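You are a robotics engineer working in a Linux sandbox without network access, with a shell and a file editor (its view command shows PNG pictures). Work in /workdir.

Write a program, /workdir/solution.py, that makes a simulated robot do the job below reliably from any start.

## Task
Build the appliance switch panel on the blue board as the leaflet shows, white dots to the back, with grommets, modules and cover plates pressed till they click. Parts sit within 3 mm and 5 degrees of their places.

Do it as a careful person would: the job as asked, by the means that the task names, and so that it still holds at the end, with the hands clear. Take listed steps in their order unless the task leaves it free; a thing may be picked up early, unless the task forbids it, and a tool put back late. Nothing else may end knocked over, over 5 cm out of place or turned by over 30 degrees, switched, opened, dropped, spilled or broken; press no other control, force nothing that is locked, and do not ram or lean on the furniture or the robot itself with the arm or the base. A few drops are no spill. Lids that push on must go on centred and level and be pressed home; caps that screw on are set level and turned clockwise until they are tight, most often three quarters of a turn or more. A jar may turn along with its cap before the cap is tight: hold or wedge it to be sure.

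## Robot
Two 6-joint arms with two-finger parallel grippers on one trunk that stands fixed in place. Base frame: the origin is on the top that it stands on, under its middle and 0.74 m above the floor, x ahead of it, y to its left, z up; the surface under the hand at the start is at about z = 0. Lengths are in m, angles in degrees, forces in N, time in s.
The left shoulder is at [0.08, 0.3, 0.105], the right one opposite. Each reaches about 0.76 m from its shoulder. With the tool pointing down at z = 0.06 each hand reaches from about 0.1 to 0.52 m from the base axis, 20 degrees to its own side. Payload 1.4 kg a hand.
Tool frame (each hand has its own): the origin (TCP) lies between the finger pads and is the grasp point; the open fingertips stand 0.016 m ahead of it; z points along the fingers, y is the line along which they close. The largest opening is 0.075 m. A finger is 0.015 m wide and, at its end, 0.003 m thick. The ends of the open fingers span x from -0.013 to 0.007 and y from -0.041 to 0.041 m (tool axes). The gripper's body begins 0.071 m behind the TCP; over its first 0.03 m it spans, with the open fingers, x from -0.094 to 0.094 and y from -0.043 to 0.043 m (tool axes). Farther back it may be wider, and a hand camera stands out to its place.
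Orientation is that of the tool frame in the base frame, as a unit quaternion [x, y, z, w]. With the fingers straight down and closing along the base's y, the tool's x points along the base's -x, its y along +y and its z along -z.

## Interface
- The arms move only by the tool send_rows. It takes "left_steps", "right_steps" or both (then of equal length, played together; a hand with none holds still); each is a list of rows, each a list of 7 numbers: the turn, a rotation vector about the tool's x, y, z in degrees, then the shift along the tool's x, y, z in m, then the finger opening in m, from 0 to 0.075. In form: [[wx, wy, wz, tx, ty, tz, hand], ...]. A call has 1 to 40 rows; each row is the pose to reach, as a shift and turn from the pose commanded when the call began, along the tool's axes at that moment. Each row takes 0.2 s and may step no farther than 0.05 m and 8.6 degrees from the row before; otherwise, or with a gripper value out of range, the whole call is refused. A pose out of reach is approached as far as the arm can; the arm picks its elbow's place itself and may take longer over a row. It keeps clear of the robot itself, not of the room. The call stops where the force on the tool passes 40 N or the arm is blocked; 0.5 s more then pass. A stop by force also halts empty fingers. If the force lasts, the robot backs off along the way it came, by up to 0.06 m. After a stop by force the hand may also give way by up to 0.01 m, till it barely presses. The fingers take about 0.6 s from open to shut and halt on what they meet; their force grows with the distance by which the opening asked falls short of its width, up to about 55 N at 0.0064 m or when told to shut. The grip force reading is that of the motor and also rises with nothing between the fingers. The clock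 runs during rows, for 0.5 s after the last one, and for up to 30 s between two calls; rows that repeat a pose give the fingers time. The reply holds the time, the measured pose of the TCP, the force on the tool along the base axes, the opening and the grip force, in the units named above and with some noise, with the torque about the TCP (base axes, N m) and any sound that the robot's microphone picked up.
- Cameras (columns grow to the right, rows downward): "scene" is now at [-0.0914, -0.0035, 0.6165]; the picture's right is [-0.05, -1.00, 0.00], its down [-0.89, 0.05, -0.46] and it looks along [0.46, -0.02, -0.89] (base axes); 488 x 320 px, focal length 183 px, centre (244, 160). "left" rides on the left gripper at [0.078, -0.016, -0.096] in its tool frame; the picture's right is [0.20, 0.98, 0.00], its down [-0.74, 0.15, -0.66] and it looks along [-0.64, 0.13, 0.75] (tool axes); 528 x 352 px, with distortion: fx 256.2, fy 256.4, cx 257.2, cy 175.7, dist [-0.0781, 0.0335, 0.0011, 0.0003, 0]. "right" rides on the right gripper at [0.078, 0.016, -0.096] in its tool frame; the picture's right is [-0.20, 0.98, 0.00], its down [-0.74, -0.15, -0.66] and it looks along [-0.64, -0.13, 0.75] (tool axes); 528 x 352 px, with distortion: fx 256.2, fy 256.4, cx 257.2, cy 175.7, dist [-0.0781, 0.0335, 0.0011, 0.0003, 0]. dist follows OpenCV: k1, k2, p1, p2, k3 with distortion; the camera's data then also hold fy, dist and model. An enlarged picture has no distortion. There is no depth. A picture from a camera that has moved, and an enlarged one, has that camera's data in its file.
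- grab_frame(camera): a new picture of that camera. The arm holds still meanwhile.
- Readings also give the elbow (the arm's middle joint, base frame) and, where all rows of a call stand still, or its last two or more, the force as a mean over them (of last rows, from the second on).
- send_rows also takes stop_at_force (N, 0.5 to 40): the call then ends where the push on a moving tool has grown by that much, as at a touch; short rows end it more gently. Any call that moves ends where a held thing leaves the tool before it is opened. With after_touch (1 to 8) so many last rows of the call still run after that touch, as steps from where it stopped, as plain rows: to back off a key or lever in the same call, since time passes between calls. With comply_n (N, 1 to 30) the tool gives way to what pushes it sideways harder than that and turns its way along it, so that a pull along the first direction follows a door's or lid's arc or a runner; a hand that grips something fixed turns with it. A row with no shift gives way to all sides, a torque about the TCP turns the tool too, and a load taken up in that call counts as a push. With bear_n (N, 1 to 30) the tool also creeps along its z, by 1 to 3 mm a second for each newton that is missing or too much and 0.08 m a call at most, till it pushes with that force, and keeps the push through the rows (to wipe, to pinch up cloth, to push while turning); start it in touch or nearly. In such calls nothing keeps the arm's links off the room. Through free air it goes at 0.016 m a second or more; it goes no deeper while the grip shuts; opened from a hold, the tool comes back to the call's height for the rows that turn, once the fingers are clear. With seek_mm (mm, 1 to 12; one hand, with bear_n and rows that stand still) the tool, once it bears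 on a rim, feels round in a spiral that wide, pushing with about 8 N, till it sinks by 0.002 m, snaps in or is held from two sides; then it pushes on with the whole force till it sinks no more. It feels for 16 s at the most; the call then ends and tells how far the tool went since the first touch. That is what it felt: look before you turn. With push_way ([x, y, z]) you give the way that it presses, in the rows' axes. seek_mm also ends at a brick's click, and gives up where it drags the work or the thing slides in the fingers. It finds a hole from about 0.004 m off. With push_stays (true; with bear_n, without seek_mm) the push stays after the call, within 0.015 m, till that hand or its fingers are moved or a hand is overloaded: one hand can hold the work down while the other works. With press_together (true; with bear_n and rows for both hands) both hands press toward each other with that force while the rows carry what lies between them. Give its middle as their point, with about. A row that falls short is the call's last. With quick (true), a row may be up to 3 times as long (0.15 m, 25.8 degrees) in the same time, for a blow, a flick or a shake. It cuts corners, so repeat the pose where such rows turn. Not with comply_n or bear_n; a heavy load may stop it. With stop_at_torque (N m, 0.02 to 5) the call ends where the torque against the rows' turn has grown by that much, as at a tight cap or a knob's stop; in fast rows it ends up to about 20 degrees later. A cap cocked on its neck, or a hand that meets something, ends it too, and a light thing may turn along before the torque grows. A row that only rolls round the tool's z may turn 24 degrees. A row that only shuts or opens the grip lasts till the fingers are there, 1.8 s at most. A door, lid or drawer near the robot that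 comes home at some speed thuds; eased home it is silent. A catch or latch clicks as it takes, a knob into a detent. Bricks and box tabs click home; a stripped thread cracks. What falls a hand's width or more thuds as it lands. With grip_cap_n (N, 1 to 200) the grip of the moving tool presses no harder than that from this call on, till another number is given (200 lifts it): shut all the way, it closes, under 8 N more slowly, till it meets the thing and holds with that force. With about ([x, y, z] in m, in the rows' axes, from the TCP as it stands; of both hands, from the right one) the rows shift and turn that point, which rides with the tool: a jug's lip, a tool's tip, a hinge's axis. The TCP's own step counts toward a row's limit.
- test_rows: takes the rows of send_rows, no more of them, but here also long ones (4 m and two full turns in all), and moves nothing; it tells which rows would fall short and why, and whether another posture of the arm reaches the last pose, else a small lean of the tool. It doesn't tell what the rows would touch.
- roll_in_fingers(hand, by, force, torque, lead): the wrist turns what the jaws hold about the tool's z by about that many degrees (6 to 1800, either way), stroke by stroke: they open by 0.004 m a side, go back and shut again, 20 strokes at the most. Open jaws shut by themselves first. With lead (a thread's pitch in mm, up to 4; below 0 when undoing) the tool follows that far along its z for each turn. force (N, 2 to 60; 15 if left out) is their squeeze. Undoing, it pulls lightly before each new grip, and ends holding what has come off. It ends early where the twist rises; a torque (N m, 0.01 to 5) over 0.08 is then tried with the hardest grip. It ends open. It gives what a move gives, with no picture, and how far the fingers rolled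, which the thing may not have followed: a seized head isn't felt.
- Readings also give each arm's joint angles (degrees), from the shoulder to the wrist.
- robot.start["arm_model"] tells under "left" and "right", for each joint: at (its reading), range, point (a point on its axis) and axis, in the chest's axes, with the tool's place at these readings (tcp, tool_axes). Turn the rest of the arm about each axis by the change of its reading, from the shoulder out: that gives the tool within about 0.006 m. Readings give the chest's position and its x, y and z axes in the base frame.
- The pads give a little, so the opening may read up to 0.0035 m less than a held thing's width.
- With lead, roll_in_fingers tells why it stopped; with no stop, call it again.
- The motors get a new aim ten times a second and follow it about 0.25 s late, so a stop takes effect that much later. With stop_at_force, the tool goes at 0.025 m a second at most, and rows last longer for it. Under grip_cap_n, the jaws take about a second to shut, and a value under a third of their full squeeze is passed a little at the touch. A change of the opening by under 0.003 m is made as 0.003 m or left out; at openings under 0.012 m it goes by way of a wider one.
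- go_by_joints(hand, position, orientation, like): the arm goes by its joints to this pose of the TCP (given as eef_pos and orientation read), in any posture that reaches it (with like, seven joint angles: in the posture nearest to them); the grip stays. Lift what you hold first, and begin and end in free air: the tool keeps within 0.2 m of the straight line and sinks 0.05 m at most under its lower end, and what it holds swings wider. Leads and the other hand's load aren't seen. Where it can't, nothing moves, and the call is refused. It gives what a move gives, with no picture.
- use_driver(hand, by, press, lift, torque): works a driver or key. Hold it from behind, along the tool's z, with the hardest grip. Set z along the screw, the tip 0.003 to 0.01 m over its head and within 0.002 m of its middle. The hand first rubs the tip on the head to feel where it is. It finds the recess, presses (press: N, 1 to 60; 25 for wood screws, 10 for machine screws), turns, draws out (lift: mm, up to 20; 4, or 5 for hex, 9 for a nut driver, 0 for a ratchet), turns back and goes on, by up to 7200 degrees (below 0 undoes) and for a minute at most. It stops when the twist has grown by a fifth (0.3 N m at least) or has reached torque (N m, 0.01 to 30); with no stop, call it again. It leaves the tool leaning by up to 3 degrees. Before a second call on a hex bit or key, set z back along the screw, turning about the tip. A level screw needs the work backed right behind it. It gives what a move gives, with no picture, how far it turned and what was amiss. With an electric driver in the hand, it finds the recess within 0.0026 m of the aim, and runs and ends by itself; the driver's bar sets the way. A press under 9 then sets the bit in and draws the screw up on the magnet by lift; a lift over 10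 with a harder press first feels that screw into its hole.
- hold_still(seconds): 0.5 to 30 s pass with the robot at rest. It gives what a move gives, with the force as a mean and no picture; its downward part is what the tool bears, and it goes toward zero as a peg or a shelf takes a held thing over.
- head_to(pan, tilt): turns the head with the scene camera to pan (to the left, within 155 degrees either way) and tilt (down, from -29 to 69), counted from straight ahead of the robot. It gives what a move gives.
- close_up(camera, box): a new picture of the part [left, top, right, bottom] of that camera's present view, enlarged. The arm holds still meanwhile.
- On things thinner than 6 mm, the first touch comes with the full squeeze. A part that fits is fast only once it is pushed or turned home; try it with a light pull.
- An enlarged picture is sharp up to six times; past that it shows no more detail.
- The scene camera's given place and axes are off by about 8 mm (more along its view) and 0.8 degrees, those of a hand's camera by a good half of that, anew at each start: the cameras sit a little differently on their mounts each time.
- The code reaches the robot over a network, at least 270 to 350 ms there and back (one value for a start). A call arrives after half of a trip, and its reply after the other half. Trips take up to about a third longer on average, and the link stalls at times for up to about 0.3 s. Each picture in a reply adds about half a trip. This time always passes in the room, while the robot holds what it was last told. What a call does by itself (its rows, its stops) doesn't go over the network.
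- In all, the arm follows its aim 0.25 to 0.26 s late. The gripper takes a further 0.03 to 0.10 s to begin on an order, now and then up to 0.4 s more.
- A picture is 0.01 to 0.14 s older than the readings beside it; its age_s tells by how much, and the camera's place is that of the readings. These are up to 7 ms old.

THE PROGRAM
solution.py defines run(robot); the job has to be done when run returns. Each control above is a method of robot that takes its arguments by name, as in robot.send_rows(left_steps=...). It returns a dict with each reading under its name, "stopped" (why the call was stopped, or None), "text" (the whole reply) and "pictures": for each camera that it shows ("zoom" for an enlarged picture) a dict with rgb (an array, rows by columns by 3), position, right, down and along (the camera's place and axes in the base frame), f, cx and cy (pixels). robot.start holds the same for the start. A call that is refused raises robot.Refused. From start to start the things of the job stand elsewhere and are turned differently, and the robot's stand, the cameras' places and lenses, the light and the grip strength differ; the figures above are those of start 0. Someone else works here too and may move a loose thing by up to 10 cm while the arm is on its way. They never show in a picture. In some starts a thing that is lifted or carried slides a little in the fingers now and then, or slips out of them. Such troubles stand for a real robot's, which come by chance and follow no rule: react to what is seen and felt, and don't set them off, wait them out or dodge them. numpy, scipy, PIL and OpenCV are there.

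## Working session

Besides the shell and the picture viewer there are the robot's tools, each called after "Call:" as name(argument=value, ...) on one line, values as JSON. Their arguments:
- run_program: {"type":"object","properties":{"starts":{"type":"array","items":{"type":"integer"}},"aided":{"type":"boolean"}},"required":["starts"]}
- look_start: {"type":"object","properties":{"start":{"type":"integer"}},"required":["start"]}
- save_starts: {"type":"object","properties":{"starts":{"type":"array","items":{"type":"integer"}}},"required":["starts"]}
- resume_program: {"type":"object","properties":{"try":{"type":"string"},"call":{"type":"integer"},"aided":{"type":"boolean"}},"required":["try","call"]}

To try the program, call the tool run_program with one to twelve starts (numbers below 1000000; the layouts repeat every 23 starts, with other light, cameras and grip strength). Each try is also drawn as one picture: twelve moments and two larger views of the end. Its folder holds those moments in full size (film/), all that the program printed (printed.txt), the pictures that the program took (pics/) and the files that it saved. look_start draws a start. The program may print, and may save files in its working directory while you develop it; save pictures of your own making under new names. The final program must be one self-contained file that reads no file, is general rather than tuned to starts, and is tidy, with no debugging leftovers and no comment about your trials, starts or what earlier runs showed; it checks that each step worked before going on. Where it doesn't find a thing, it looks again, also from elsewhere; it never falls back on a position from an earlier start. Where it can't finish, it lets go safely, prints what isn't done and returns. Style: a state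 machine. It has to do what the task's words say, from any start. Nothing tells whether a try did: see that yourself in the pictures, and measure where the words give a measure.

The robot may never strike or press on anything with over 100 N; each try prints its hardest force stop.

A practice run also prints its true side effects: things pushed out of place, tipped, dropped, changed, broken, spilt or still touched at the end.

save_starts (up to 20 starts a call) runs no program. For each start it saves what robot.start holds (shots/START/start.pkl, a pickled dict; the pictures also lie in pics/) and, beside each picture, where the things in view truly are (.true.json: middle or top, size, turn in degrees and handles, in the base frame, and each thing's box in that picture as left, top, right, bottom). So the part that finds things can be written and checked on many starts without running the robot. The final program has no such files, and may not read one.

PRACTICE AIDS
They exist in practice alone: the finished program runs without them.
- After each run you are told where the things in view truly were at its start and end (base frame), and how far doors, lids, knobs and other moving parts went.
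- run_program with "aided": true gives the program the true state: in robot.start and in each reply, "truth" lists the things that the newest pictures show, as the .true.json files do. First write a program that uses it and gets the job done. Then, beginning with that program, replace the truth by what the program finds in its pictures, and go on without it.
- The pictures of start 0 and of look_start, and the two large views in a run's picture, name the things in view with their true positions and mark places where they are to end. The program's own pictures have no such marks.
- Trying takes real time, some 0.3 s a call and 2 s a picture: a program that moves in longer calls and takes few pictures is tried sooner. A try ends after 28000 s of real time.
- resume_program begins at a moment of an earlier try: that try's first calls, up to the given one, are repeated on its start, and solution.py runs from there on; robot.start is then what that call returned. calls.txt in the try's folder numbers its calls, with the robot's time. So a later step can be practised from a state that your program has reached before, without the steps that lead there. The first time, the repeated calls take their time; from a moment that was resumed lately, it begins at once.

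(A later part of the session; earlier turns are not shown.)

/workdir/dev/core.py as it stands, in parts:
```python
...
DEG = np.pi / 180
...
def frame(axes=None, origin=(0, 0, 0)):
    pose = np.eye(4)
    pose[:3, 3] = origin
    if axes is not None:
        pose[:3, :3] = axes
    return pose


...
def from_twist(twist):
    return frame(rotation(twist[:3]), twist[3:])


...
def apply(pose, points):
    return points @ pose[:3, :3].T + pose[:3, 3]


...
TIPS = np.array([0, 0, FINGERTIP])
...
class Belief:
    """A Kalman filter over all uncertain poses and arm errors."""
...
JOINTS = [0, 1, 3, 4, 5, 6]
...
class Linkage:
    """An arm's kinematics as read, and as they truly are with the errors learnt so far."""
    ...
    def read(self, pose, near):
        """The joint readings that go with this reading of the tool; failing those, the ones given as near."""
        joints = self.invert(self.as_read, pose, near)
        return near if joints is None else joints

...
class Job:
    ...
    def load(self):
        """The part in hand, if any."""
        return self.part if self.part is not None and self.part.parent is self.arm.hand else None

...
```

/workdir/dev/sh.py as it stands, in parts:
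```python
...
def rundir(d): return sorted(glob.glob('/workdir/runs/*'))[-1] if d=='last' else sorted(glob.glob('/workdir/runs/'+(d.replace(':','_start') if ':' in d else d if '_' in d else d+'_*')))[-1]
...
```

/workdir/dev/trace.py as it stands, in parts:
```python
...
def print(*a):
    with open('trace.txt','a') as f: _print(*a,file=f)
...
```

View /workdir/pics/m.png

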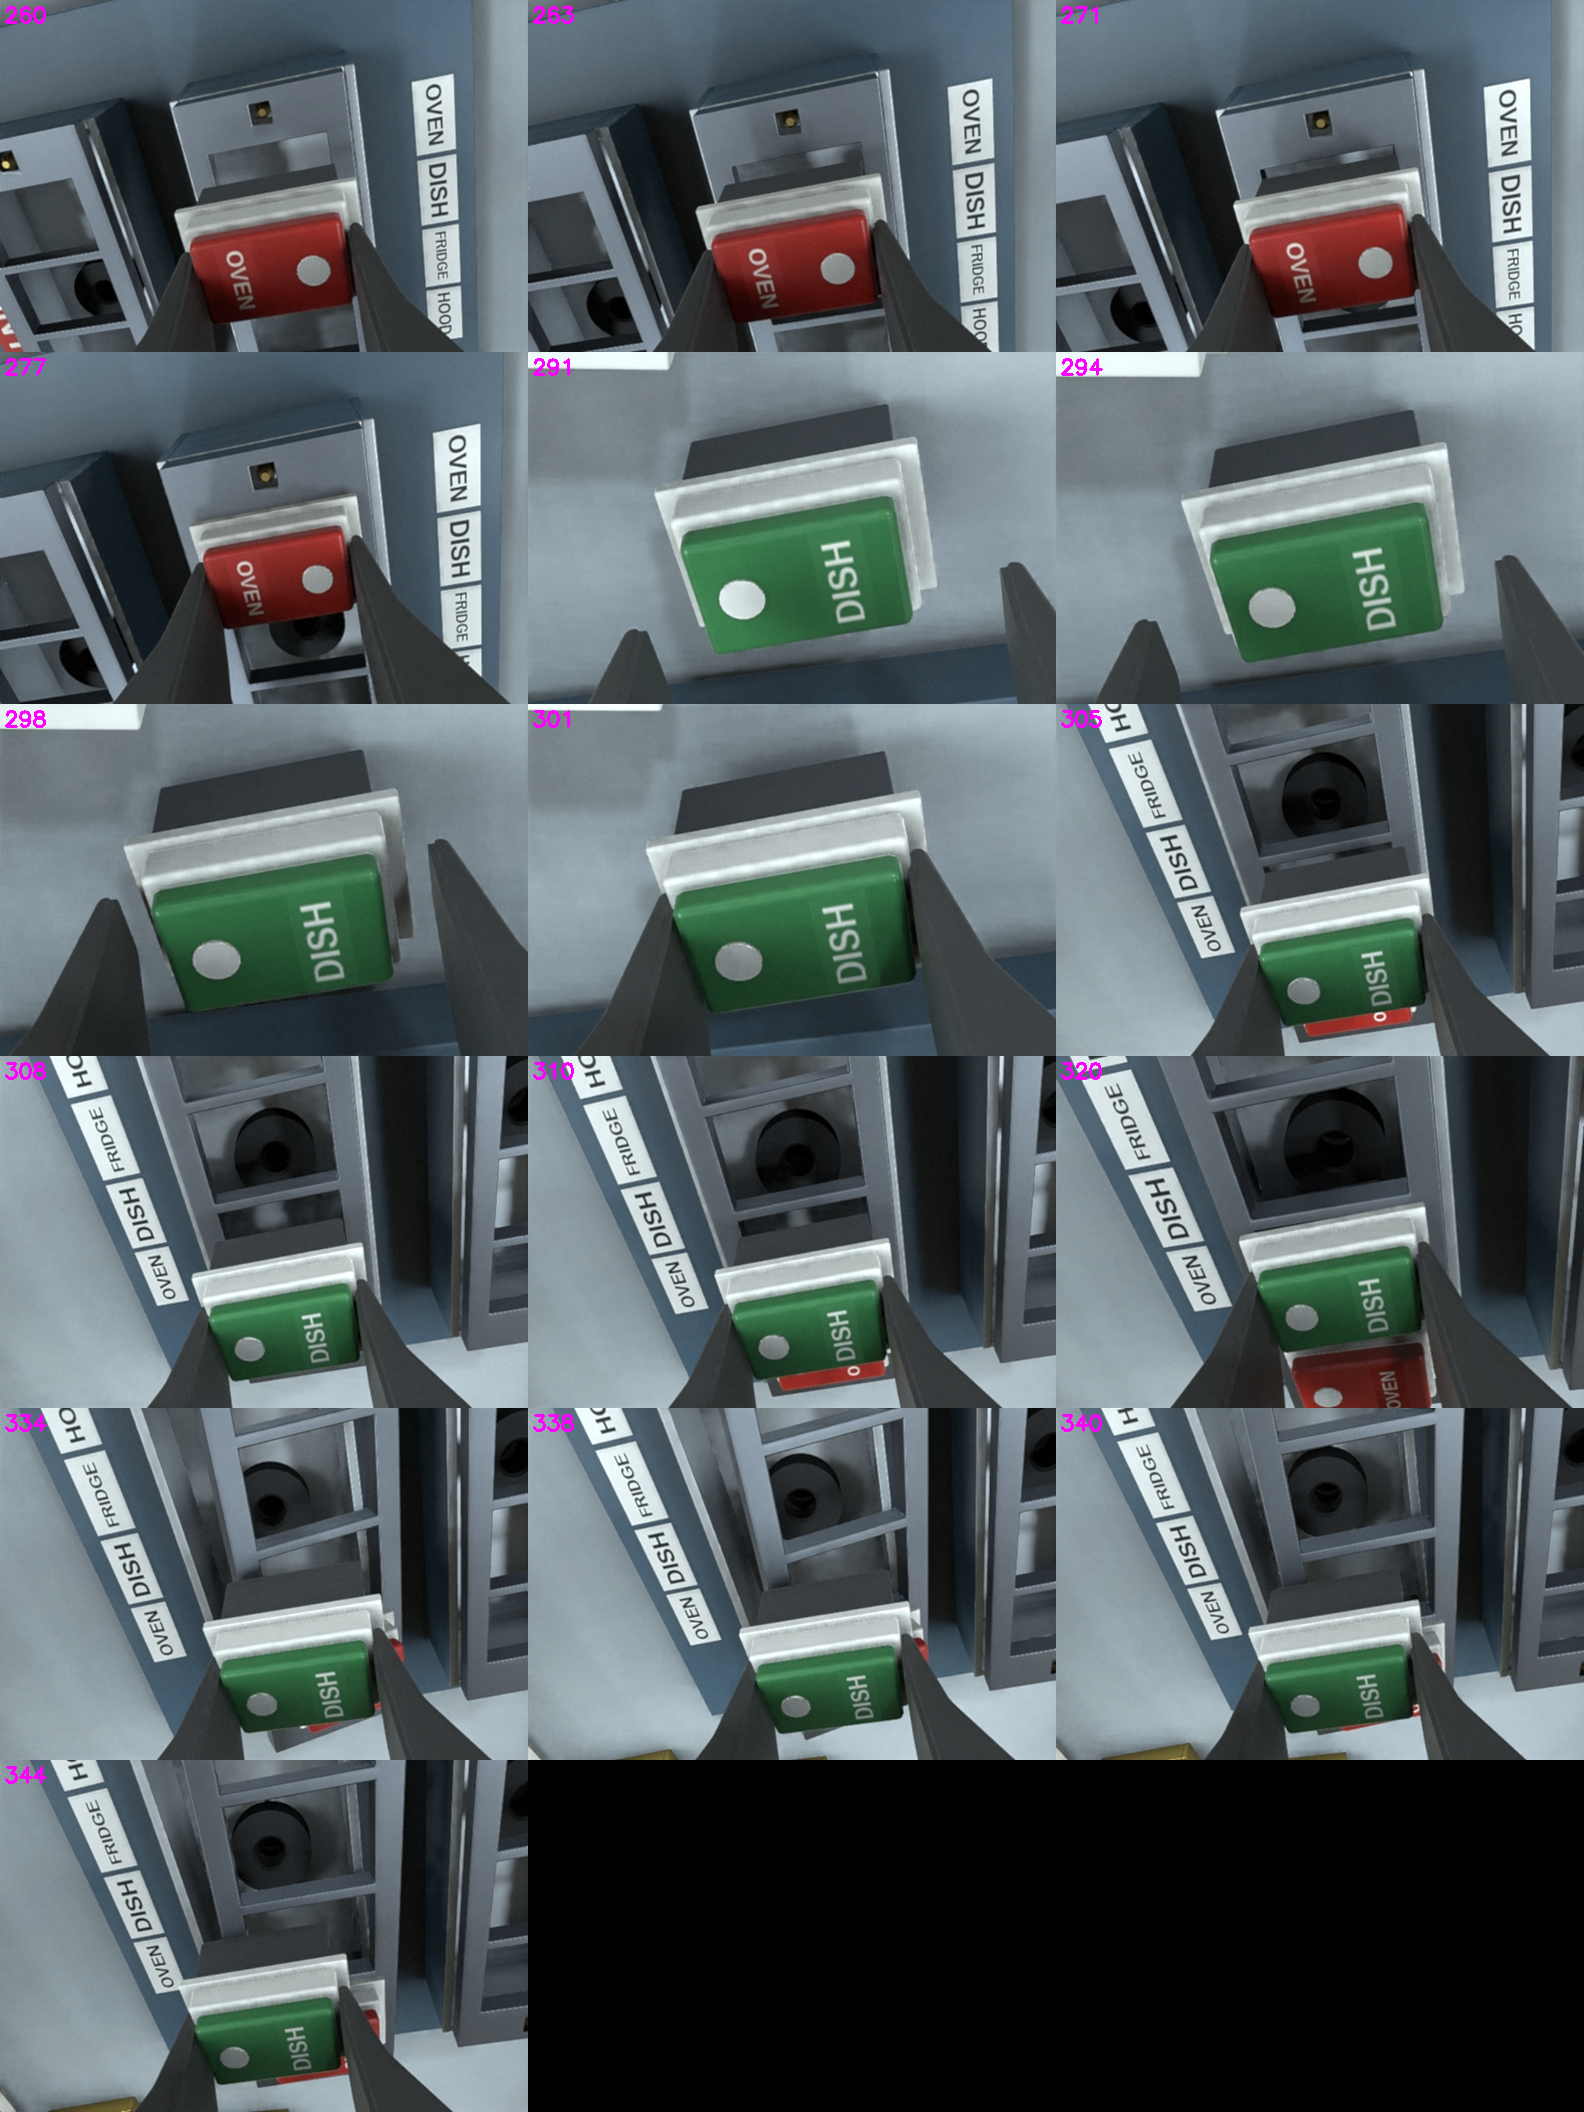

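```bash
cd /workdir/dev; export OMP_NUM_THREADS=1; cat > x2.py <<'E'
from dbg import *
st,L=load(rundir(sys.argv[1]).split('/')[-1]); a,b=map(int,sys.argv[2].split(':'))
for i in range(a,b):
    n,k,r,tag=L[i]
    if r.get('heard'): print(i,tag,repr(r.get('heard')))
E
python3 x2.py 034:60 0:530; grep -n "" ../runs/034_start60/trace.txt | sed -n '/\[289/,/\[334/p' | cut -c1-200; cat ../src/25_parts.py; cat pr.py; grep -il "heard.*pop" ../runs/0[23]*/trace.txt
```

```text
106 press 'snap'
153 press 'snap'
282 press 'snap'
324 press 'pop'
74:[289 t464] check 
75:[289 t464] choose 
76:[289 t464] approach green switch at [ 288. -287.   -0.] side 0 lean 0
77:[299 t480] grasp 
78:[302 t484] carry open 35.2 in hand [-0.26  0.36  0.15  0.75  0.06  0.4 ]
79:[305 t490] align 
80:     305 [-0.13 -0.27 -0.24 -3.3  -7.35 34.27] F [1.4 1.3 1.3] [0.87 0.92 0.78]
81:     308 [-0.03  0.    0.11  0.5   0.61 32.28] F [ 1.3  0.7 -0.8] [0.87 0.91 0.76]
82:     310 [-0.13  0.14  0.14  0.08  0.23 25.13] F [0.7 0.4 0. ] [0.87 0.92 0.77]
83:[311 t498] insert 
84:     320 [ 1.51 -2.72 -0.16  1.36  0.69  0.94] F [ 0.4  1.9 10.1] [0.82 0.87 0.75]
85:[321 t514] press 
86:   >> 324 heard: pop
87:   >> 328 stopped in row 4 (right hand): the force on the tool passed its limit at 40 N (the readings are from after the stop); the commanded pose is now the measured one
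88:PRESS: the green switch does not click
89:[330 t534] recover 
90:[331 t536] search 
91:   missing []
92:[331 t536] choose 
93:[331 t536] carry open 35.2 in hand [0. 0. 0. 0. 0. 0.]
94:[334 t541] align 
# ---------------------------------------------------------------- parts and leaflet

# face: the flat pattern by which a thing is spotted; patch: where its colour is read;
# top: its height; waist: its width and length where it is gripped; grip: how high the fingertips hold it;
# hover, entry, seat: the height of its underside where it is clear of the board, starts to fit, and is home;
# bar: the width of a frame's short sides; host: the part that it fits into;
# coats: other colours than its own, each with the height that it reaches to;
# to_find, to_keep: how well a picture has to support its edges for it to be found, and to be taken as still there.
Kind = namedtuple('Kind', 'name shape face patch colours top waist grip hover entry seat clicks bar host coats to_find to_keep',
                  defaults=[None] * 8 + [(), 0.6, 0.58])


def patch(z, xs, ys):
    return np.array([(x, y, z) for x in xs for y in ys])


def yoke_face():
    face = Shape().rect(140, 50, YOKE_TOP)
    for x in COLUMNS:
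        face.rect(25.5, 36.3, YOKE_TOP, x)
    return face


BOARD = Kind('board', board_shape(),
             Shape().rect(200, 220, PLATE_TOP).rect(69, 20, PLATE_TOP, y=-94.2).rect(111, 14.3, PLATE_TOP, y=96.5),
             patch(PLATE_TOP, (-92, 92), range(-100, 101, 25)), ('slate',), 66, to_find=0.65, to_keep=0.5)
STAND = Kind('leaflet', stand_shape(), None, None, ('white',), 260, to_find=0.66, to_keep=0.55)
GROMMET = Kind('grommet', grommet_shape(), Shape().ring(27, 15), circle(19, 15), ('black',), 15,
               waist=(27, 27), grip=11, hover=68, entry=BOX_FLOOR, seat=BOX_FLOOR - 6, clicks=True)
YOKE = Kind('yoke', yoke_shape(), yoke_face(), patch(YOKE_TOP, range(-60, 61, 15), (-21.5, 21.5)), ('steel',), YOKE_TOP,
            waist=(140, 50), grip=3, hover=80, entry=66, seat=BOX_RIM, clicks=False, bar=15.3)
MODULE_BODY = (FLANGE_LOW, 'steel')
MODULE_FIT = dict(waist=(23.7, 35.6), hover=90, entry=BOX_RIM + YOKE_TOP, seat=BOX_RIM + YOKE_TOP - FLANGE_LOW,
                  clicks=True, host=YOKE)
SWITCH = Kind('switch', module_shape((23.7, 35.4), 30.4).block(19.7, 31.1, 30.4, 37.4).ring(7.2, 37.4, y=9),
              Shape().rect(19.7, 31.1, 37.4), patch(37.4, (-6.5, 6.5), range(0, 13, 2)),
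              ('red', 'green', 'blue', 'yellow'), 37.4, grip=27, coats=(MODULE_BODY, (30.4, 'white')), **MODULE_FIT)
BLANK = Kind('blank', module_shape((23.5, 35.6), 34.8), Shape().rect(23.5, 35.6, 34.8),
             patch(34.8, (-6, 0, 6), (-11, 0, 11)), ('grey',), 34.8, grip=28, coats=(MODULE_BODY,), to_find=0.66, **MODULE_FIT)
FUSE = Kind('fuse', module_shape((23.9, 35.9), 35).rect(15.25, 26.25, 35),
            Shape().rect(23.9, 35.9, 35).rect(15.25, 26.25, 35), patch(35, (-9.8, 9.8), range(-15, 16, 5)),
            ('white',), 35, grip=28, coats=(MODULE_BODY,), to_find=0.66, **MODULE_FIT)
CARRIER = Kind('carrier', Shape().block(13.9, 24.5, 1.7, 12.6).rect(11, 21.5, 0).box(11, 21.5, 0, 1.7).block(18.5, 28.3, 12.6, 22),
               Shape().rect(18.5, 28.3, 22), patch(22, (-5, 0, 5), (-10, -8, 8, 10)), ('brown', 'black', 'red'), 22,
               waist=(18.5, 28.3), grip=16, hover=97, entry=FUSE.seat + 35, seat=FUSE.seat + 35 - 12.6, clicks=False, host=FUSE,
               coats=((12.6, 'brass'),), to_find=0.7)
COVER = Kind('cover', cover_shape(), Shape().rect(152, 59, COVER_TOP).rect(*WINDOW, COVER_TOP),
             patch(COVER_TOP, (-70, -63, 63, 70), range(-20, 21, 10)), ('brass',), COVER_TOP,
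             waist=(152, 59), grip=6, hover=97, entry=68, seat=BOX_RIM, clicks=True, bar=19.6)
KINDS = (BOARD, COVER, YOKE, FUSE, SWITCH, GROMMET, CARRIER, BLANK)      # the easiest to tell come first
DOT = circle(3.5, SWITCH.top, y=9)

# Red, green and blue as shares of the mat's.
COLOURS = dict(slate=(0.51, 0.59, 0.65), black=(0.31, 0.3, 0.3), steel=(0.55, 0.55, 0.55), grey=(1.1, 1.08, 1.07),
               white=(1.8, 1.76, 1.7), brown=(0.73, 0.51, 0.36), red=(1.22, 0.36, 0.31), green=(0.47, 0.85, 0.52),
               blue=(0.42, 0.58, 0.97), yellow=(1.6, 1.28, 0.28), brass=(1.05, 0.82, 0.36))

Step = namedtuple('Step', 'kind colour x y')
LEAFLET = (
    [Step(GROMMET, 'black', 0, y) for y in (BACK, FRONT)]
    + [Step(YOKE, 'steel', 0, y) for y in (BACK, FRONT)]
    + [Step(SWITCH, colour, x, BACK) for colour, x in zip(('red', 'green', 'blue', 'yellow'), COLUMNS)]
    + [Step(BLANK, 'grey', COLUMNS[0], FRONT)]
    + [Step(FUSE, 'white', x, FRONT) for x in COLUMNS[1:]]
    + [Step(CARRIER, colour, x, FRONT) for colour, x in zip(('brown', 'black', 'red'), COLUMNS[1:])]
    + [Step(COVER, 'brass', 0, y) for y in (BACK, FRONT)]
)
import re,glob,sys,pickle,numpy as np
np.set_printoptions(precision=1,suppress=True,linewidth=200)
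R=[]
for d in sorted(glob.glob('/workdir/runs/0*/trace.txt')):
    run=d.split('/')[-2]
    if int(run[:3])<int(sys.argv[1]): continue
    s,log=pickle.load(open(d.replace('trace.txt','log.pkl'),'rb'))
    kind=None; w=None; c=None
    for l in open(d):
        m=re.match(r'\[(\d+) t\d+\] (\w+) *(.*)',l); ww=re.match(r' +(\d+) \[(.*?)\]',l)
        if ww: w=[float(x) for x in ww[2].split()]
        if not m: continue
        if m[2]=='approach': kind=m[3].split()[1]; c=None
        if m[2]=='carry' and c is None: c=[float(x) for x in re.findall(r'-?[\d.]+',m[3])]
        if m[2]=='press' and kind not in('yoke','carrier'):
            i=int(m[1]); F=[]; snap=None
            while i<len(log) and log[i][3]=='press':
                r=log[i][2]; F.append(r['right_contact_force'])
                if 'snap' in str(r.get('heard')) and snap is None: snap=max(f[2] for f in F)
                i+=1
            R.append((run,int(m[1]),kind,snap,w,c,F))
pickle.dump(R,open('/tmp/pr.pkl','wb'))
for kinds in (('grommet',),('switch','blank','fuse'),('cover',)):
    A=[r for r in R if r[2] in kinds]; ok=[r for r in A if r[3]]
    print(kinds,len(A),len(ok),'snap pct',np.percentile([r[3] for r in ok],[0,10,50,90,100]))
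    t=np.array([np.hypot(*r[4][:2]) for r in ok]); f=np.array([r[3] for r in ok]); print(' tilt pct',np.percentile(t,[10,50,90,100]),'corr',np.corrcoef(t,f)[0,1].round(2))
    seen=set()
    for r in A:
        if (not r[3] or r[3]>33) and (r[0] not in seen or r[3]): seen.add(r[0]); print('  ',r[0],r[1],r[3],np.array(r[4]),np.array(r[5]))
../runs/026_start0/trace.txt
../runs/029_start37/trace.txt
../runs/033_start57/trace.txt
../runs/034_start60/trace.txt
```

```bash
cd /workdir/dev; export OMP_NUM_THREADS=1; cat > x3.py <<'E'
from dbg import *
st,L=load(rundir(sys.argv[1]).split('/')[-1]); a,b=map(int,sys.argv[2].split(':'))
for i in range(a,b):
    n,k,r,tag=L[i]
    if 'right_eef_pos' not in r or n!='send_rows': continue
    R=Rotation.from_quat(r['right_orientation']).as_matrix(); p=1e3*np.array(r['right_eef_pos'])
    print(i,tag,'tips',(p+16*R[:,2]).round(1),'zdir',(R[:2,2]/DEG).round(1),'F',np.array(r['right_contact_force']),'T',np.array(r['right_wrist_torque']),np.array(r['right_joint angles'])[JOINTS],r.get('heard') or '')
E
python3 x3.py 034:60 274:288; echo;  python3 x3.py 034:60 316:334; for r in 026:0 029:37 033:57; do grep -n -i "heard.*\(pop\|snap\)" ../runs/${r/:/_start}/trace.txt | grep -B1 -A1 pop; done
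```

```text
274 insert tips [363.8 -95.4  79.9] zdir [ 1.5 11.2] F [ 0.2  0.2 -0.7] T [0.   0.02 0.01] [ 22.8  10.5 102.6  61.   80.2 113.2] 
275 insert tips [364.7 -95.5  75.4] zdir [ 1.8 11.4] F [0.8 0.5 1.8] T [-0.04  0.05  0.02] [ 22.7  10.6 103.6  59.7  80.1 113.2] 
276 insert tips [364.7 -95.7  74.8] zdir [ 1.8 11.3] F [-0.3  0.2  3. ] T [ 0.02  0.01 -0.01] [ 22.7  10.6 103.7  59.6  80.1 113.2] 
278 press tips [364.7 -96.3  73.9] zdir [ 1.6 11.1] F [-0.9  0.   5.2] T [0.02 0.03 0.03] [ 22.7  10.7 103.7  59.7  80.3 113.2] 
279 press tips [364.5 -96.6  73.2] zdir [ 1.6 11.1] F [ 1.2 -0.3  9.3] T [-0.03  0.06 -0.03] [ 22.6  10.8 103.8  59.6  80.3 113.1] 
280 press tips [363.7 -96.6  72.5] zdir [ 1.5 11.1] F [-0.2 -0.2 12.4] T [-0.02  0.02  0.04] [ 22.6  10.8 103.9  59.6  80.2 113.1] 
281 press tips [363.1 -96.6  71.7] zdir [ 1.5 11.1] F [-0.6 -0.2 15.7] T [-0.03  0.03  0.02] [ 22.7  10.7 104.2  59.5  80.2 113.2] 
282 press tips [362.7 -96.9  70.1] zdir [ 1.2 11.1] F [ 1.5 -1.1 19.8] T [-0.17  0.32  0.13] [ 22.7  10.8 104.4  59.3  80.3 113.2] snap
283 press tips [364.7 -95.8  72.9] zdir [ 1.9 11.5] F [0.9 0.4 4.7] T [-0.02  0.05  0.03] [ 22.6  10.6 104.2  59.   79.9 113.3] 
284 release tips [364.4 -95.6  73.9] zdir [ 1.7 11.7] F [-0.4  0.6  0. ] T [0.04 0.02 0.01] [ 22.5  10.5 104.2  59.2  79.8 113.2] 
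285 release tips [364.4 -95.6  73.9] zdir [ 1.7 11.7] F [ 0.1 -0.1 -1.6] T [0.02 0.01 0.01] [ 22.5  10.5 104.2  59.2  79.8 113.2] 
286 release tips [361.4 -99.7  83.4] zdir [ 2.  11.6] F [ 0.7 -0.1  0.3] T [ 0.01 -0.01 -0.01] [ 22.2   9.  103.7  60.9  79.9 112.9] 
287 release tips [360.2 -98.9 100.7] zdir [ 1.4 11.4] F [-0.4 -0.1 -0.7] T [ 0.03 -0.03 -0.01] [ 22.4   8.9  99.7  65.6  79.9 113. ] 

316 insert tips [ 361.5 -122.8   75. ] zdir [1.4 2.3] F [-0.6  0.1 -1.4] T [ 0.03 -0.04 -0.01] [ 35.7  20.3  88.   69.2  89.  -53.9] 
317 insert tips [ 362.1 -122.3   74.5] zdir [1.6 2.4] F [ 0.2 -0.3 -0.2] T [0.02 0.01 0.  ] [ 35.7  20.3  88.1  69.   89.  -53.9] 
318 insert tips [ 362.4 -122.7   70.9] zdir [1.5 2.3] F [-0.3 -1.2  0.8] T [-0.04  0.02  0.  ] [ 35.6  20.3  88.8  68.2  88.9 -53.9] 
319 insert tips [ 361.9 -122.8   70.1] zdir [3.6 3.9] F [ 0.4  1.9 10.1] T [-0.03  0.15 -0.01] [ 35.7  17.8  92.4  64.7  89.  -53.9] 
321 press tips [ 361.4 -122.7   70.9] zdir [5.9 5.4] F [ 1.   1.5 14.6] T [-0.25  0.41 -0.08] [ 35.8  15.   95.9  61.2  89.1 -54. ] 
322 press tips [ 360.9 -122.6   71.3] zdir [7.6 6.8] F [-0.1  2.8 18.1] T [-0.28  0.72 -0.1 ] [ 35.9  12.6  98.8  58.3  89.  -54. ] 
323 press tips [ 360.4 -122.2   70.6] zdir [9.3 8.1] F [ 2.4  2.4 20.9] T [-0.31  1.15 -0.1 ] [ 35.9  10.6 101.8  55.3  88.9 -54.1] 
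324 press tips [ 358.3 -123.2   69.8] zdir [10.8  9.1] F [ 0.6  1.5 24.9] T [-0.25  0.54 -0.01] [ 36.    8.3 104.8  52.6  89.  -54.1] pop
325 press tips [ 356.7 -123.6   66.9] zdir [11.9  9.9] F [-1.   0.5 25.8] T [-0.31  0.53  0.04] [ 36.1   6.7 107.6  50.   89.  -54. ] 
326 press tips [ 355.9 -124.    67.2] zdir [13.5 11. ] F [-0.7  0.7 30.2] T [-0.45  0.68 -0.03] [ 36.2   4.7 110.1  47.4  89.1 -54. ] 
327 press tips [ 354.2 -124.4   67. ] zdir [15.2 12. ] F [-2.3  2.  36.1] T [-0.43  0.65  0.05] [ 36.5   2.6 112.9  44.8  89.4 -54.2] 
328 press tips [ 359.2 -123.    78.2] zdir [17.8 12.8] F [-0.3  0.7  3.2] T [-0.08  0.1  -0.03] [ 36.7   0.7 113.2  43.6  90.3 -54.5] 
329 press tips [ 358.8 -122.6   77.3] zdir [17.5 12.8] F [-0.3  0.   7.9] T [-0.16  0.21 -0.07] [ 36.7   0.9 113.1  43.8  90.1 -54.4] 
330 recover tips [ 359.3 -122.8   77.8] zdir [17.5 12.9] F [-0.1 -1.   5.8] T [-0.12  0.12 -0.03] [ 36.6   0.9 112.9  43.9  90.  -54.5] 
332 carry tips [ 355.2 -124.8  128.9] zdir [15.1 12.5] F [0.6 0.9 0.1] T [ 0.03 -0.01 -0.01] [ 36.1   1.3 100.2  58.5  88.9 -54.6] 
333 carry tips [ 358.4 -124.9  105.2] zdir [-1.   1.8] F [-1.6  0.5 -0.5] T [-0.01 -0.01  0.01] [ 35.3  21.7  79.3  78.9  88.  -54.7] 
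248:   >> 799 heard: snap
249:   >> 800 heard: pop
291:   >> 899 heard: snap
74:   >> 248 heard: snap
89:   >> 294 heard: pop
108:   >> 330 heard: snap
--
258:   >> 774 heard: snap
260:   >> 776 heard: pop
274:   >> 819 heard: snap
276:   >> 821 heard: pop
290:   >> 857 heard: snap
292:   >> 859 heard: pop
308:   >> 911 heard: snap
310:   >> 913 heard: pop
324:   >> 950 heard: snap
326:   >> 952 heard: pop, snap
327:   >> 953 heard: snap
30:   >> 148 heard: snap
31:   >> 149 heard: pop
129:   >> 325 heard: snap | stopped in row 3 (right hand): the force on the tool passed its limit at 41 N (the readings are from after the stop); the commanded pose is now the measured one
```

```bash
cd /workdir; ls runs/034_start60 runs/034_start60/film; cat src/20_shapes.py | sed -n 95,184p
```

```text
runs/034_start60:
calls.txt
chk.pkl
film
film.png
fits.pkl
log.pkl
pics
printed.txt
solution.py
trace.txt

runs/034_start60/film:
00_0s.png
01_48s.png
02_71s.png
03_108s.png
04_160s.png
05_202s.png
06_280s.png
07_349s.png
08_484s.png
09_667s.png
10_742s.png
11_844s.png

PLATE_TOP, BOX_FLOOR, BOX_RIM = 20.9, 23.7, 55.5
BACK, FRONT = 40.0, -40.0
COLUMNS, PITCH = (-42.0, -14.0, 14.0, 42.0), 28.0
YOKE_TOP, FLANGE_LOW, FLANGE_TOP = 8.0, 20.3, 23.0
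COVER_TOP, COVER_WALL, WINDOW = 15.8, 3.0, (111.6, 38.1)


def board_shape():
    shape = Shape().block(200, 220, 0, PLATE_TOP).rect(69, 20, PLATE_TOP, y=-94.2)
    for y in (BACK, FRONT):
        shape.outline(140, 56, PLATE_TOP, BOX_RIM, y).rect(134.6, 50.6, BOX_RIM, y=y).ring(19.9, BOX_FLOOR, y=y)
        shape.walls((140, 56), (134.6, 50.6), PLATE_TOP, BOX_RIM, y).box(140, 56, PLATE_TOP, BOX_FLOOR, y=y)
        for side in (-1, 1):
            shape.rect(9.2, 13.8, BOX_RIM, side * 62.9, y).box(4, 4, BOX_RIM, 66, side * 63.6, y)
    for x in COLUMNS:
        shape.rect(26.3, 14.3, PLATE_TOP, x, 96.5)
    return shape


def yoke_shape():
    shape = Shape().outline(140, 50, 0, YOKE_TOP).walls((140, 50), (109.5, 36.3), 0, YOKE_TOP)
    for x in COLUMNS:
        shape.rect(25.5, 36.3, YOKE_TOP, x).rect(25.5, 36.3, 0, x)
    for x in (-PITCH, 0, PITCH):
        shape.box(2.5, 37, 0, YOKE_TOP, x)
    return shape.rect(6, 6, YOKE_TOP, -63.6).rect(6, 6, YOKE_TOP, 63.6)


def module_shape(head, top):
    shape = Shape().block(23.55, 34.6, 2.5, FLANGE_LOW).block(26.7, 42.1, FLANGE_LOW, FLANGE_TOP)
    return shape.rect(20.5, 31.6, 0).box(20.5, 31.6, 0, 2.5).block(*head, FLANGE_TOP, top)


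def grommet_shape():
    shape = Shape().ring(27, 15).ring(27, 6).ring(11.2, 15).ring(18.5, 2)
    return shape.solid(circle(26.8, 6), circle(26.8, 15)).solid(circle(18.3, 0), circle(18.3, 6))


def cover_shape():
    shape = Shape().outline(152, 59, 0, COVER_TOP).rect(*WINDOW, COVER_TOP).rect(*WINDOW, 12.2).outline(146, 53, 0, 12.2)
    return shape.walls((152, 59), WINDOW, 12.2, COVER_TOP).walls((152, 59), (146, 53), 0, COVER_TOP)


def stand_shape():
    """The leaflet, an A3 sheet of three by three pictures that leans back on its stand.

    Its sides count several times, as they alone tell one column of pictures from the next.
    """
    sheet = Shape().rect(420, 297, 0, y=148.5).rect(400, 256, 0, y=138).rect(133.3, 256, 0, y=138).rect(400, 85.3, 0, y=138)
    for x in (-210, -200, 200, 210) * 4:
        sheet.path((x, 10, 0), (x, 266, 0))
    leaning = shift(z=2) @ turn(x=60)
    return Shape().add(sheet, leaning).solid(apply(leaning, rectangle(420, 297, 0, y=148.5)), rectangle(420, 170, 0, y=85))


POST = Shape().solid(circle(84, 0), circle(84, 700))        # of the robot's head
ARM_FOOT = Shape().solid(circle(84, 0), circle(84, 130)).box(72, 200, 0, 6)
FINGERTIP = 16.0
TIPS = np.array([0, 0, FINGERTIP])
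FINGER_SECTIONS = ((FINGERTIP, -5.8, 3.0), (-10.6, -27.5, 7.6), (-66, -78, 31.0))     # z, far x, thickness


@cache
def hand_shape(opening):
    """The fingers at this opening and the gripper's body, in the tool's axes."""
    shape = Shape()
    for side in (-1, 1):
        rings = [np.array([(x, side * (opening / 2 + y), z) for x in (6.2, far) for y in (0, thick)])
                 for z, far, thick in FINGER_SECTIONS]
        shape.solid(rings[0], rings[1]).solid(rings[1], rings[2])
        tip, knee, root = rings
        shape.path(knee[1] + 0.4 * (root[1] - knee[1]), knee[1], tip[1], tip[0], tip[2],
                   knee[2] + 0.3 * (root[2] - knee[2]))
    return shape.box(100, 104, -105, -69, x=-35)


def hand_spheres(opening, camera):
    """Spheres (x, y, z, radius) that cover the hand, with more room the farther they are from the tips."""
    depth, far, thick = np.array(FINGER_SECTIONS)[::-1].T
    spheres = []
    for z in (15, 11, 6, 0, -5, -11, -17, -24, -33, -44, -55, -66):
        for x in np.linspace(6, np.interp(z, depth, far), 5):
            spheres += [(x, side * (opening / 2 + y), z, np.interp(z, (-66, -24, 15), (7, 1.5, 1)))
                        for side in (-1, 1) for y in (0, np.interp(z, depth, thick))]
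    spheres += [(x, y, -85, 22) for x in np.linspace(-72, 0, 4) for y in np.linspace(-45, 45, 5)]
    spheres += [(-43, 0, z, 40) for z in (-120, -150, -185)]
    cube = apply(camera, np.array([0, 0, -18]))
    spheres += [(*cube, 27)] + [(*point, 12) for point in np.linspace(cube, (0, 0, -118), 5)]
    return np.array(spheres)
```

```bash
cd /workdir/dev; export OMP_NUM_THREADS=1; cat > x3.py <<'E'
from dbg import *
st,L=load(rundir(sys.argv[1]).split('/')[-1])
lk=Linkage(st,'right',Belief())
def rd(r): return frame(Rotation.from_quat(r['right_orientation']).as_matrix(),1e3*np.array(r['right_eef_pos']))
aim=rd(st); rng=[tuple(map(int,s.split(':'))) for s in sys.argv[2:]]
for i,(n,k,r,tag) in enumerate(L):
    if n!='send_rows' or 'right_steps' not in k: continue
    row=np.array(k['right_steps'][-1]); aim=aim@from_twist(np.r_[row[:3]*DEG,row[3:6]*1e3])
    if r['stopped'] or 'out of reach' in r['text']: aim=rd(r)
    if any(a<=i<b for a,b in rng):
        q=np.radians(r['right_joint angles'])[JOINTS]; q2=lk.read(rd(r),q); qa=lk.read(aim,q)
        R=rd(r); print(i,tag[:3],'tips',apply(R,TIPS).round(1),'z',(R[:2,2]/DEG).round(1),'F',np.array(r['right_contact_force']),'q',(q/DEG).round(1),'lead',((qa-q2)/DEG).round(1),r.get('heard') or '')
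E
python3 x3.py 034:60 262:284 303:331
```

```text
262 ali tips [363.7 -95.4 106.9] z [ 1.5 11.5] F [ 1.2  0.5 -0.8] q [ 22.7   9.7  97.5  66.8  79.9 113. ] lead [ 0.1 -0.4  0.2 -0.6  0.1  0.2] 
264 ali tips [365.3 -94.1 101.3] z [ 2.1 11.8] F [ 0.1  0.7 -0.6] q [ 22.7   9.7  98.9  64.8  79.9 113. ] lead [-0.1 -0.1  0.4 -0.4  0.2  0. ] 
265 ali tips [365.6 -95.7  99.2] z [ 2.  11.5] F [-0.3  0.1  0.5] q [ 22.6   9.8  99.1  64.7  80.1 113. ] lead [-0.   0.1  0.4 -0.1  0.1 -0.1] 
266 ali tips [363.9 -96.5  97.3] z [ 1.4 11.3] F [-0.4 -0.1 -0.2] q [ 22.5  10.   99.2  65.1  80.1 113. ] lead [-0.1  0.   0.2 -0.1 -0.  -0.2] 
267 ali tips [363.2 -95.8  97. ] z [ 1.2 11.2] F [-3.4 -0.4 -0.7] q [ 22.7  10.1  99.1  65.1  80.1 113. ] lead [-0.3 -0.2  0.2 -0.3 -0.2 -0.3] 
268 ali tips [364.6 -97.2  97.4] z [ 1.4 11.4] F [-0.4 -0.6 -0.2] q [ 22.4  10.1  99.1  65.   80.  112.9] lead [-0.  -0.3  0.2 -0.4 -0.2 -0.3] 
269 ali tips [365.3 -96.9  98.1] z [ 1.6 11.3] F [-2.1 -0.2 -0.7] q [ 22.4  10.1  99.   65.1  80.  112.9] lead [-0.  -0.4  0.3 -0.5 -0.3 -0.4] 
270 ali tips [365.2 -96.   99.4] z [ 2.  11.7] F [ 0.2 -0.1 -0.3] q [ 22.5   9.8  99.2  64.6  79.9 112.5] lead [ 0.1 -0.2  0.1 -0.2 -0.3  0. ] 
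272 ins tips [364.8 -96.4  93.3] z [ 1.7 11.8] F [-0.8 -0.7 -0.4] q [ 22.4   9.9 100.4  63.5  79.8 112.6] lead [ 0.2 -0.1  0.3 -0.3 -0.   0.5] 
273 ins tips [364.2 -96.8  86.1] z [ 1.8 11.6] F [1.5 1.  0.8] q [ 22.4   9.9 102.   61.9  79.9 113.1] lead [ 0.2  0.2 -0.1 -0.   0.1  0.4] 
274 ins tips [363.8 -95.4  79.9] z [ 1.5 11.2] F [ 0.2  0.2 -0.7] q [ 22.8  10.5 102.6  61.   80.2 113.2] lead [-0.   0.1  0.1 -0.2 -0.2  0.1] 
275 ins tips [364.7 -95.5  75.4] z [ 1.8 11.4] F [0.8 0.5 1.8] q [ 22.7  10.6 103.6  59.7  80.1 113.2] lead [-0.   0.2  0.2 -0.3 -0.3 -0.1] 
276 ins tips [364.7 -95.7  74.8] z [ 1.8 11.3] F [-0.3  0.2  3. ] q [ 22.7  10.6 103.7  59.6  80.1 113.2] lead [-0.   0.6  0.5  0.4  0.7 -0.2] 
278 pre tips [364.7 -96.3  73.9] z [ 1.6 11.1] F [-0.9  0.   5.2] q [ 22.7  10.7 103.7  59.7  80.3 113.2] lead [0.1 1.1 1.2 0.7 1.6 0.1] 
279 pre tips [364.5 -96.6  73.2] z [ 1.6 11.1] F [ 1.2 -0.3  9.3] q [ 22.6  10.8 103.8  59.6  80.3 113.1] lead [0.1 2.1 1.8 1.4 2.8 0.2] 
280 pre tips [363.7 -96.6  72.5] z [ 1.5 11.1] F [-0.2 -0.2 12.4] q [ 22.6  10.8 103.9  59.6  80.2 113.1] lead [-0.   3.   2.5  1.8  4.  -0.2] 
281 pre tips [363.1 -96.6  71.7] z [ 1.5 11.1] F [-0.6 -0.2 15.7] q [ 22.7  10.7 104.2  59.5  80.2 113.2] lead [-0.   3.9  3.2  2.5  5.1 -0. ] 
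282 pre tips [362.7 -96.9  70.1] z [ 1.2 11.1] F [ 1.5 -1.1 19.8] q [ 22.7  10.8 104.4  59.3  80.3 113.2] lead [0.1 4.5 4.1 2.8 6.2 0.1] snap
283 pre tips [364.7 -95.8  72.9] z [ 1.9 11.5] F [0.9 0.4 4.7] q [ 22.6  10.6 104.2  59.   79.9 113.3] lead [ 0.   1.2  0.8  0.9  1.3 -0.2] 
303 car tips [ 291.6 -289.4   66.8] z [1.5 0.8] F [-1.   0.8 -0.9] q [ 13.1  -8.6 122.1  64.9  89.6 -79. ] lead [ 1.   1.2 -4.4  3.1  0.1  0.9] 
304 car tips [ 358.5 -129.5  104.8] z [1.6 2.1] F [1.4 1.3 1.3] q [ 35.3  18.5  83.6  75.3  89.2 -54.4] lead [ 0.4  2.1 -5.4  3.7 -0.1  0.3] 
306 ali tips [ 359.8 -122.   100.8] z [1.1 2.2] F [ 0.2 -0.8 -0.4] q [ 36.   20.2  82.3  75.4  88.9 -54.1] lead [ 0.3  2.2 -6.   3.9 -0.   0.2] 
307 ali tips [ 362.  -122.6  102.2] z [1.3 2.3] F [ 1.3  0.7 -0.8] q [ 35.7  20.4  81.6  75.7  88.9 -54.2] lead [ 0.3  2.2 -6.1  4.   0.   0.2] 
309 ali tips [ 361.6 -122.    94.9] z [1.2 2.2] F [0.7 0.4 0. ] q [ 35.8  20.5  83.2  74.1  88.9 -54.1] lead [ 0.2  1.9 -5.5  3.6 -0.   0.3] 
311 ins tips [ 361.4 -122.2   86.6] z [1.2 2.2] F [ 0.5 -0.1  0.9] q [ 35.8  20.5  85.1  72.2  88.9 -54.1] lead [ 0.2  1.7 -5.4  3.5 -0.1  0.3] 
312 ins tips [ 361.9 -122.1   82.2] z [1.3 2.3] F [-0.3 -0.6  0.6] q [ 35.8  20.5  86.1  71.1  88.9 -54.1] lead [ 0.1  1.5 -5.   3.2 -0.1  0.2] 
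313 ins tips [ 362.4 -122.1   76.5] z [1.3 2.3] F [ 0.  -0.3 -0.3] q [ 35.8  20.6  87.2  69.8  88.9 -54.1] lead [ 0.1  1.3 -4.6  2.9 -0.1  0.3] 
314 ins tips [ 361.5 -122.5   73.4] z [1.1 2.4] F [0.3 0.  0.6] q [ 35.7  20.5  88.1  69.   88.7 -54.1] lead [ 0.2  1.2 -4.9  3.3  0.1  0.3] 
315 ins tips [ 361.7 -123.    73.6] z [1.3 2.4] F [ 1.1  0.6 -0.6] q [ 35.6  20.3  88.4  68.9  88.8 -54.1] lead [ 0.2  1.2 -5.5  3.8  0.2  0.4] 
316 ins tips [ 361.5 -122.8   75. ] z [1.4 2.3] F [-0.6  0.1 -1.4] q [ 35.7  20.3  88.   69.2  89.  -53.9] lead [ 0.1  1.3 -5.8  4.1  0.2  0.3] 
317 ins tips [ 362.1 -122.3   74.5] z [1.6 2.4] F [ 0.2 -0.3 -0.2] q [ 35.7  20.3  88.1  69.   89.  -53.9] lead [ 0.1  1.6 -5.2  3.5  0.1  0.2] 
318 ins tips [ 362.4 -122.7   70.9] z [1.5 2.3] F [-0.3 -1.2  0.8] q [ 35.6  20.3  88.8  68.2  88.9 -53.9] lead [ 0.2  1.7 -5.2  3.5  0.   0. ] 
319 ins tips [ 361.9 -122.8   70.1] z [3.6 3.9] F [ 0.4  1.9 10.1] q [ 35.7  17.8  92.4  64.7  89.  -53.9] lead [-0.   3.3 -3.2  3.3 -0.4  0. ] 
321 pre tips [ 361.4 -122.7   70.9] z [5.9 5.4] F [ 1.   1.5 14.6] q [ 35.8  15.   95.9  61.2  89.1 -54. ] lead [-0.1  4.1 -2.6  3.3 -1.   0.1] 
322 pre tips [ 360.9 -122.6   71.3] z [7.6 6.8] F [-0.1  2.8 18.1] q [ 35.9  12.6  98.8  58.3  89.  -54. ] lead [-0.   4.3 -1.1  2.9 -1.3  0.3] 
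323 pre tips [ 360.4 -122.2   70.6] z [9.3 8.1] F [ 2.4  2.4 20.9] q [ 35.9  10.6 101.8  55.3  88.9 -54.1] lead [-0.   5.  -0.4  3.8 -1.9  0.3] 
324 pre tips [ 358.3 -123.2   69.8] z [10.8  9.1] F [ 0.6  1.5 24.9] q [ 36.    8.3 104.8  52.6  89.  -54.1] lead [-0.2  6.   0.3  4.4 -2.7  0.5] pop
325 pre tips [ 356.7 -123.6   66.9] z [11.9  9.9] F [-1.   0.5 25.8] q [ 36.1   6.7 107.6  50.   89.  -54. ] lead [-0.1  6.1  1.6  5.4 -3.2  0.9] 
326 pre tips [ 355.9 -124.    67.2] z [13.5 11. ] F [-0.7  0.7 30.2] q [ 36.2   4.7 110.1  47.4  89.1 -54. ] lead [-0.1  7.4  2.6  6.8 -3.9  0.9] 
327 pre tips [ 354.2 -124.4   67. ] z [15.2 12. ] F [-2.3  2.  36.1] q [ 36.5   2.6 112.9  44.8  89.4 -54.2] lead [-0.3  8.4  3.2  8.8 -4.7  1.6] 
328 pre tips [ 359.2 -123.    78.2] z [17.8 12.8] F [-0.3  0.7  3.2] q [ 36.7   0.7 113.2  43.6  90.3 -54.5] lead [0. 0. 0. 0. 0. 0.] 
329 pre tips [ 358.8 -122.6   77.3] z [17.5 12.8] F [-0.3  0.   7.9] q [ 36.7   0.9 113.1  43.8  90.1 -54.4] lead [ 0.   0.6  1.   0.9 -0.4  0.2] 
330 rec tips [ 359.3 -122.8   77.8] z [17.5 12.9] F [-0.1 -1.   5.8] q [ 36.6   0.9 112.9  43.9  90.  -54.5] lead [ 0.2  0.   0.1 -0.   0.2  0. ] 
```

```bash
cd /workdir/dev; export OMP_NUM_THREADS=1; python3 x3.py 034:60 283:303; python3 lg.py 034:60 283:286 284 | cut -c1-400; grep -h "out of reach" ../runs/0[23]*/trace.txt | sed 's/>> [0-9]* //' | sed 's/[0-9.]\+/N/g' | sort | uniq -c | sort -rn | cut -c1-260 | head -20
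```

```text
283 pre tips [364.7 -95.8  72.9] z [ 1.9 11.5] F [0.9 0.4 4.7] q [ 22.6  10.6 104.2  59.   79.9 113.3] lead [ 0.   1.2  0.8  0.9  1.3 -0.2] 
284 rel tips [364.4 -95.6  73.9] z [ 1.7 11.7] F [-0.4  0.6  0. ] q [ 22.5  10.5 104.2  59.2  79.8 113.2] lead [0. 0. 0. 0. 0. 0.] 
285 rel tips [364.4 -95.6  73.9] z [ 1.7 11.7] F [ 0.1 -0.1 -1.6] q [ 22.5  10.5 104.2  59.2  79.8 113.2] lead [-0.  0. -0.  0.  0.  0.] 
286 rel tips [361.4 -99.7  83.4] z [ 2.  11.6] F [ 0.7 -0.1  0.3] q [ 22.2   9.  103.7  60.9  79.9 112.9] lead [ 0.4  0.7 -4.6  4.1 -0.1  0.3] 
287 rel tips [360.2 -98.9 100.7] z [ 1.4 11.4] F [-0.4 -0.1 -0.7] q [ 22.4   8.9  99.7  65.6  79.9 113. ] lead [ 0.5  1.4 -5.2  3.5 -0.3  0.6] 
288 rel tips [363.1 -95.  102.8] z [ 1.8 11.9] F [-2.6 -0.3 -1.4] q [ 22.7   9.4  98.9  65.4  79.7 113.2] lead [ 0.6  1.7 -5.1  3.2 -0.2  0.6] 
290 app tips [ 295.1 -286.5   55.2] z [2.3 0.9] F [-0.1  0.1  0.5] q [ 13.6  -8.  124.2  61.3  89.6 -78.8] lead [ 0.8  1.  -3.8  3.1 -0.   0.7] 
292 app tips [ 298.2 -284.6   46.6] z [1.4 0.8] F [-0.4 -0.8  0. ] q [ 13.8  -5.8 124.3  60.   89.6 -78.5] lead [ 1.2  0.8 -4.   2.8  0.1  1.2] 
293 app tips [ 299.7 -282.7   47. ] z [1.5 0.8] F [-0.2 -0.1  0.4] q [ 14.2  -5.7 124.1  59.8  89.7 -78.2] lead [ 1.4  0.4 -3.8  2.7  0.2  1.5] 
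295 app tips [ 302.9 -278.7   28.1] z [2.7 0.9] F [ 1.6 -0.4  0.2] q [ 15.1  -4.7 127.8  54.   89.9 -77.4] lead [ 1.   0.6 -3.5  3.   0.1  1.2] 
296 app tips [ 299.3 -281.    25.4] z [2.2 0.6] F [0.5 0.6 1. ] q [ 14.7  -4.6 128.4  54.   89.9 -77.6] lead [ 0.7  0.8 -3.9  3.4 -0.2  0.8] 
297 app tips [ 299.  -283.1   26.2] z [1.8 0.8] F [-1.2 -0.7 -1.4] q [ 14.1  -4.5 128.   54.5  89.6 -78.1] lead [ 0.9  0.9 -3.9  3.2 -0.1  1. ] 
299 gra tips [ 299.3 -283.    26.3] z [1.8 0.8] F [-0.5  0.4  0.1] q [ 14.1  -4.5 128.   54.5  89.7 -78.1] lead [ 0.8  0.9 -3.9  3.2 -0.2  1. ] 
300 gra tips [ 298.4 -283.4   33.6] z [1.7 0.8] F [-0.4 -0.2 -1.4] q [ 14.1  -5.1 126.8  56.5  89.7 -78.1] lead [ 0.9  0.7 -4.5  3.7 -0.1  1. ] 
283 press send_rows 16 [ -6.5   8.3  -1.   25.7  17.8 -42.5   0. ]  t455.0 [364.2 -99.   88.6] F [0.9 0.4 4.7] o34.8 g 60.4 
284 release send_rows 5 [-0.  -0.   0.   0.   0.   0.  39.8]  t456.7 [363.9 -98.9  89.6] F [-0.4  0.6  0. ] o40.0 g 0.0 
285 release send_rows 5 [ 0.  -0.  -0.   0.   0.  -0.  39.8]  t458.6 [363.9 -98.9  89.6] F [ 0.1 -0.1 -1.6] o40.0 g 0.2 
clock: 456.7
left_eef_pos: [0.1766, 0.4394, 0.1992]
left_orientation: [-0.413, 0.885, 0.09, 0.197]
left_contact_force: [-0.1, 0.2, -0.1]
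left_mean force: [0.18, -0.22, 0.08]
left_wrist_torque: [0.0, 0.01, 0.01]
left_opening: 0.0751
left_grip_force: 0.1
left_joint angles: [-50.3, -29.7, 0.0, 109.8, 75.0, 89.7, -0.2]
left_elbow: [-0.0111, 0.2149, 0.3339]
right_eef_pos: [0.3639, -0.0989, 0.0896]
right_orientation: [0.704, 0.702, 0.083, -0.062]
right_contact_force: [-0.4, 0.6, 0.0]
right_mean force: [-0.69, -0.08, -0.05]
right_wrist_torque: [0.04, 0.02, 0.01]
right_opening: 0.04
right_grip_force: 0.0
right_joint angles: [22.5, 10.5, 0.0, 104.2, 59.2, 79.8, 113.2]
right_elbow: [0.1228, -0.2739, 0.3649]
right hand out of reach, approached as far as the arm can: row 1 (row 1: the arm can't take that pose from this posture; short by 0.0 m and 3.0 degrees)
right joints allow a turn about the tool's z of: [0.0, -240.0]
chest position: [0.0001, -0.0001, 0.1051]
chest axes: [[1.0, 0.0, 0.0], [0.0, 1.0, 0.0], [0.0, 0.0, 1.0]]
head pan, tilt: [-27.5, 55.2] dict_keys(['stopped', 'text', 'clock', 'left_eef_pos', 'left_orientation', 'left_contact_force', 'left_mean force', 'left_wrist_torque', 'left_opening', 'left_grip_force', 'left_joint angles', 'left_elbow', 'right_eef_pos', 'right_orientation', 'right_contact_force', 'right_mean force', 'right_wrist_torque', 'right_opening', 'right_grip_force', 'right_joint angles', '
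     19    right hand out of reach, approached as far as the arm can: row N (row N: the arm would meet the robot's body; short by N m and N degrees)
      5    right hand out of reach, approached as far as the arm can: row N (row N: the arm can't take that pose from this posture; short by N m and N degrees)
      1    right hand out of reach, approached as far as the arm can: row N (row N: the arm would meet the robot's body; short by N m and N degrees) | stopped in row N (right hand): the arm was blocked (arm near the robot's body); the commanded pose is now the
```

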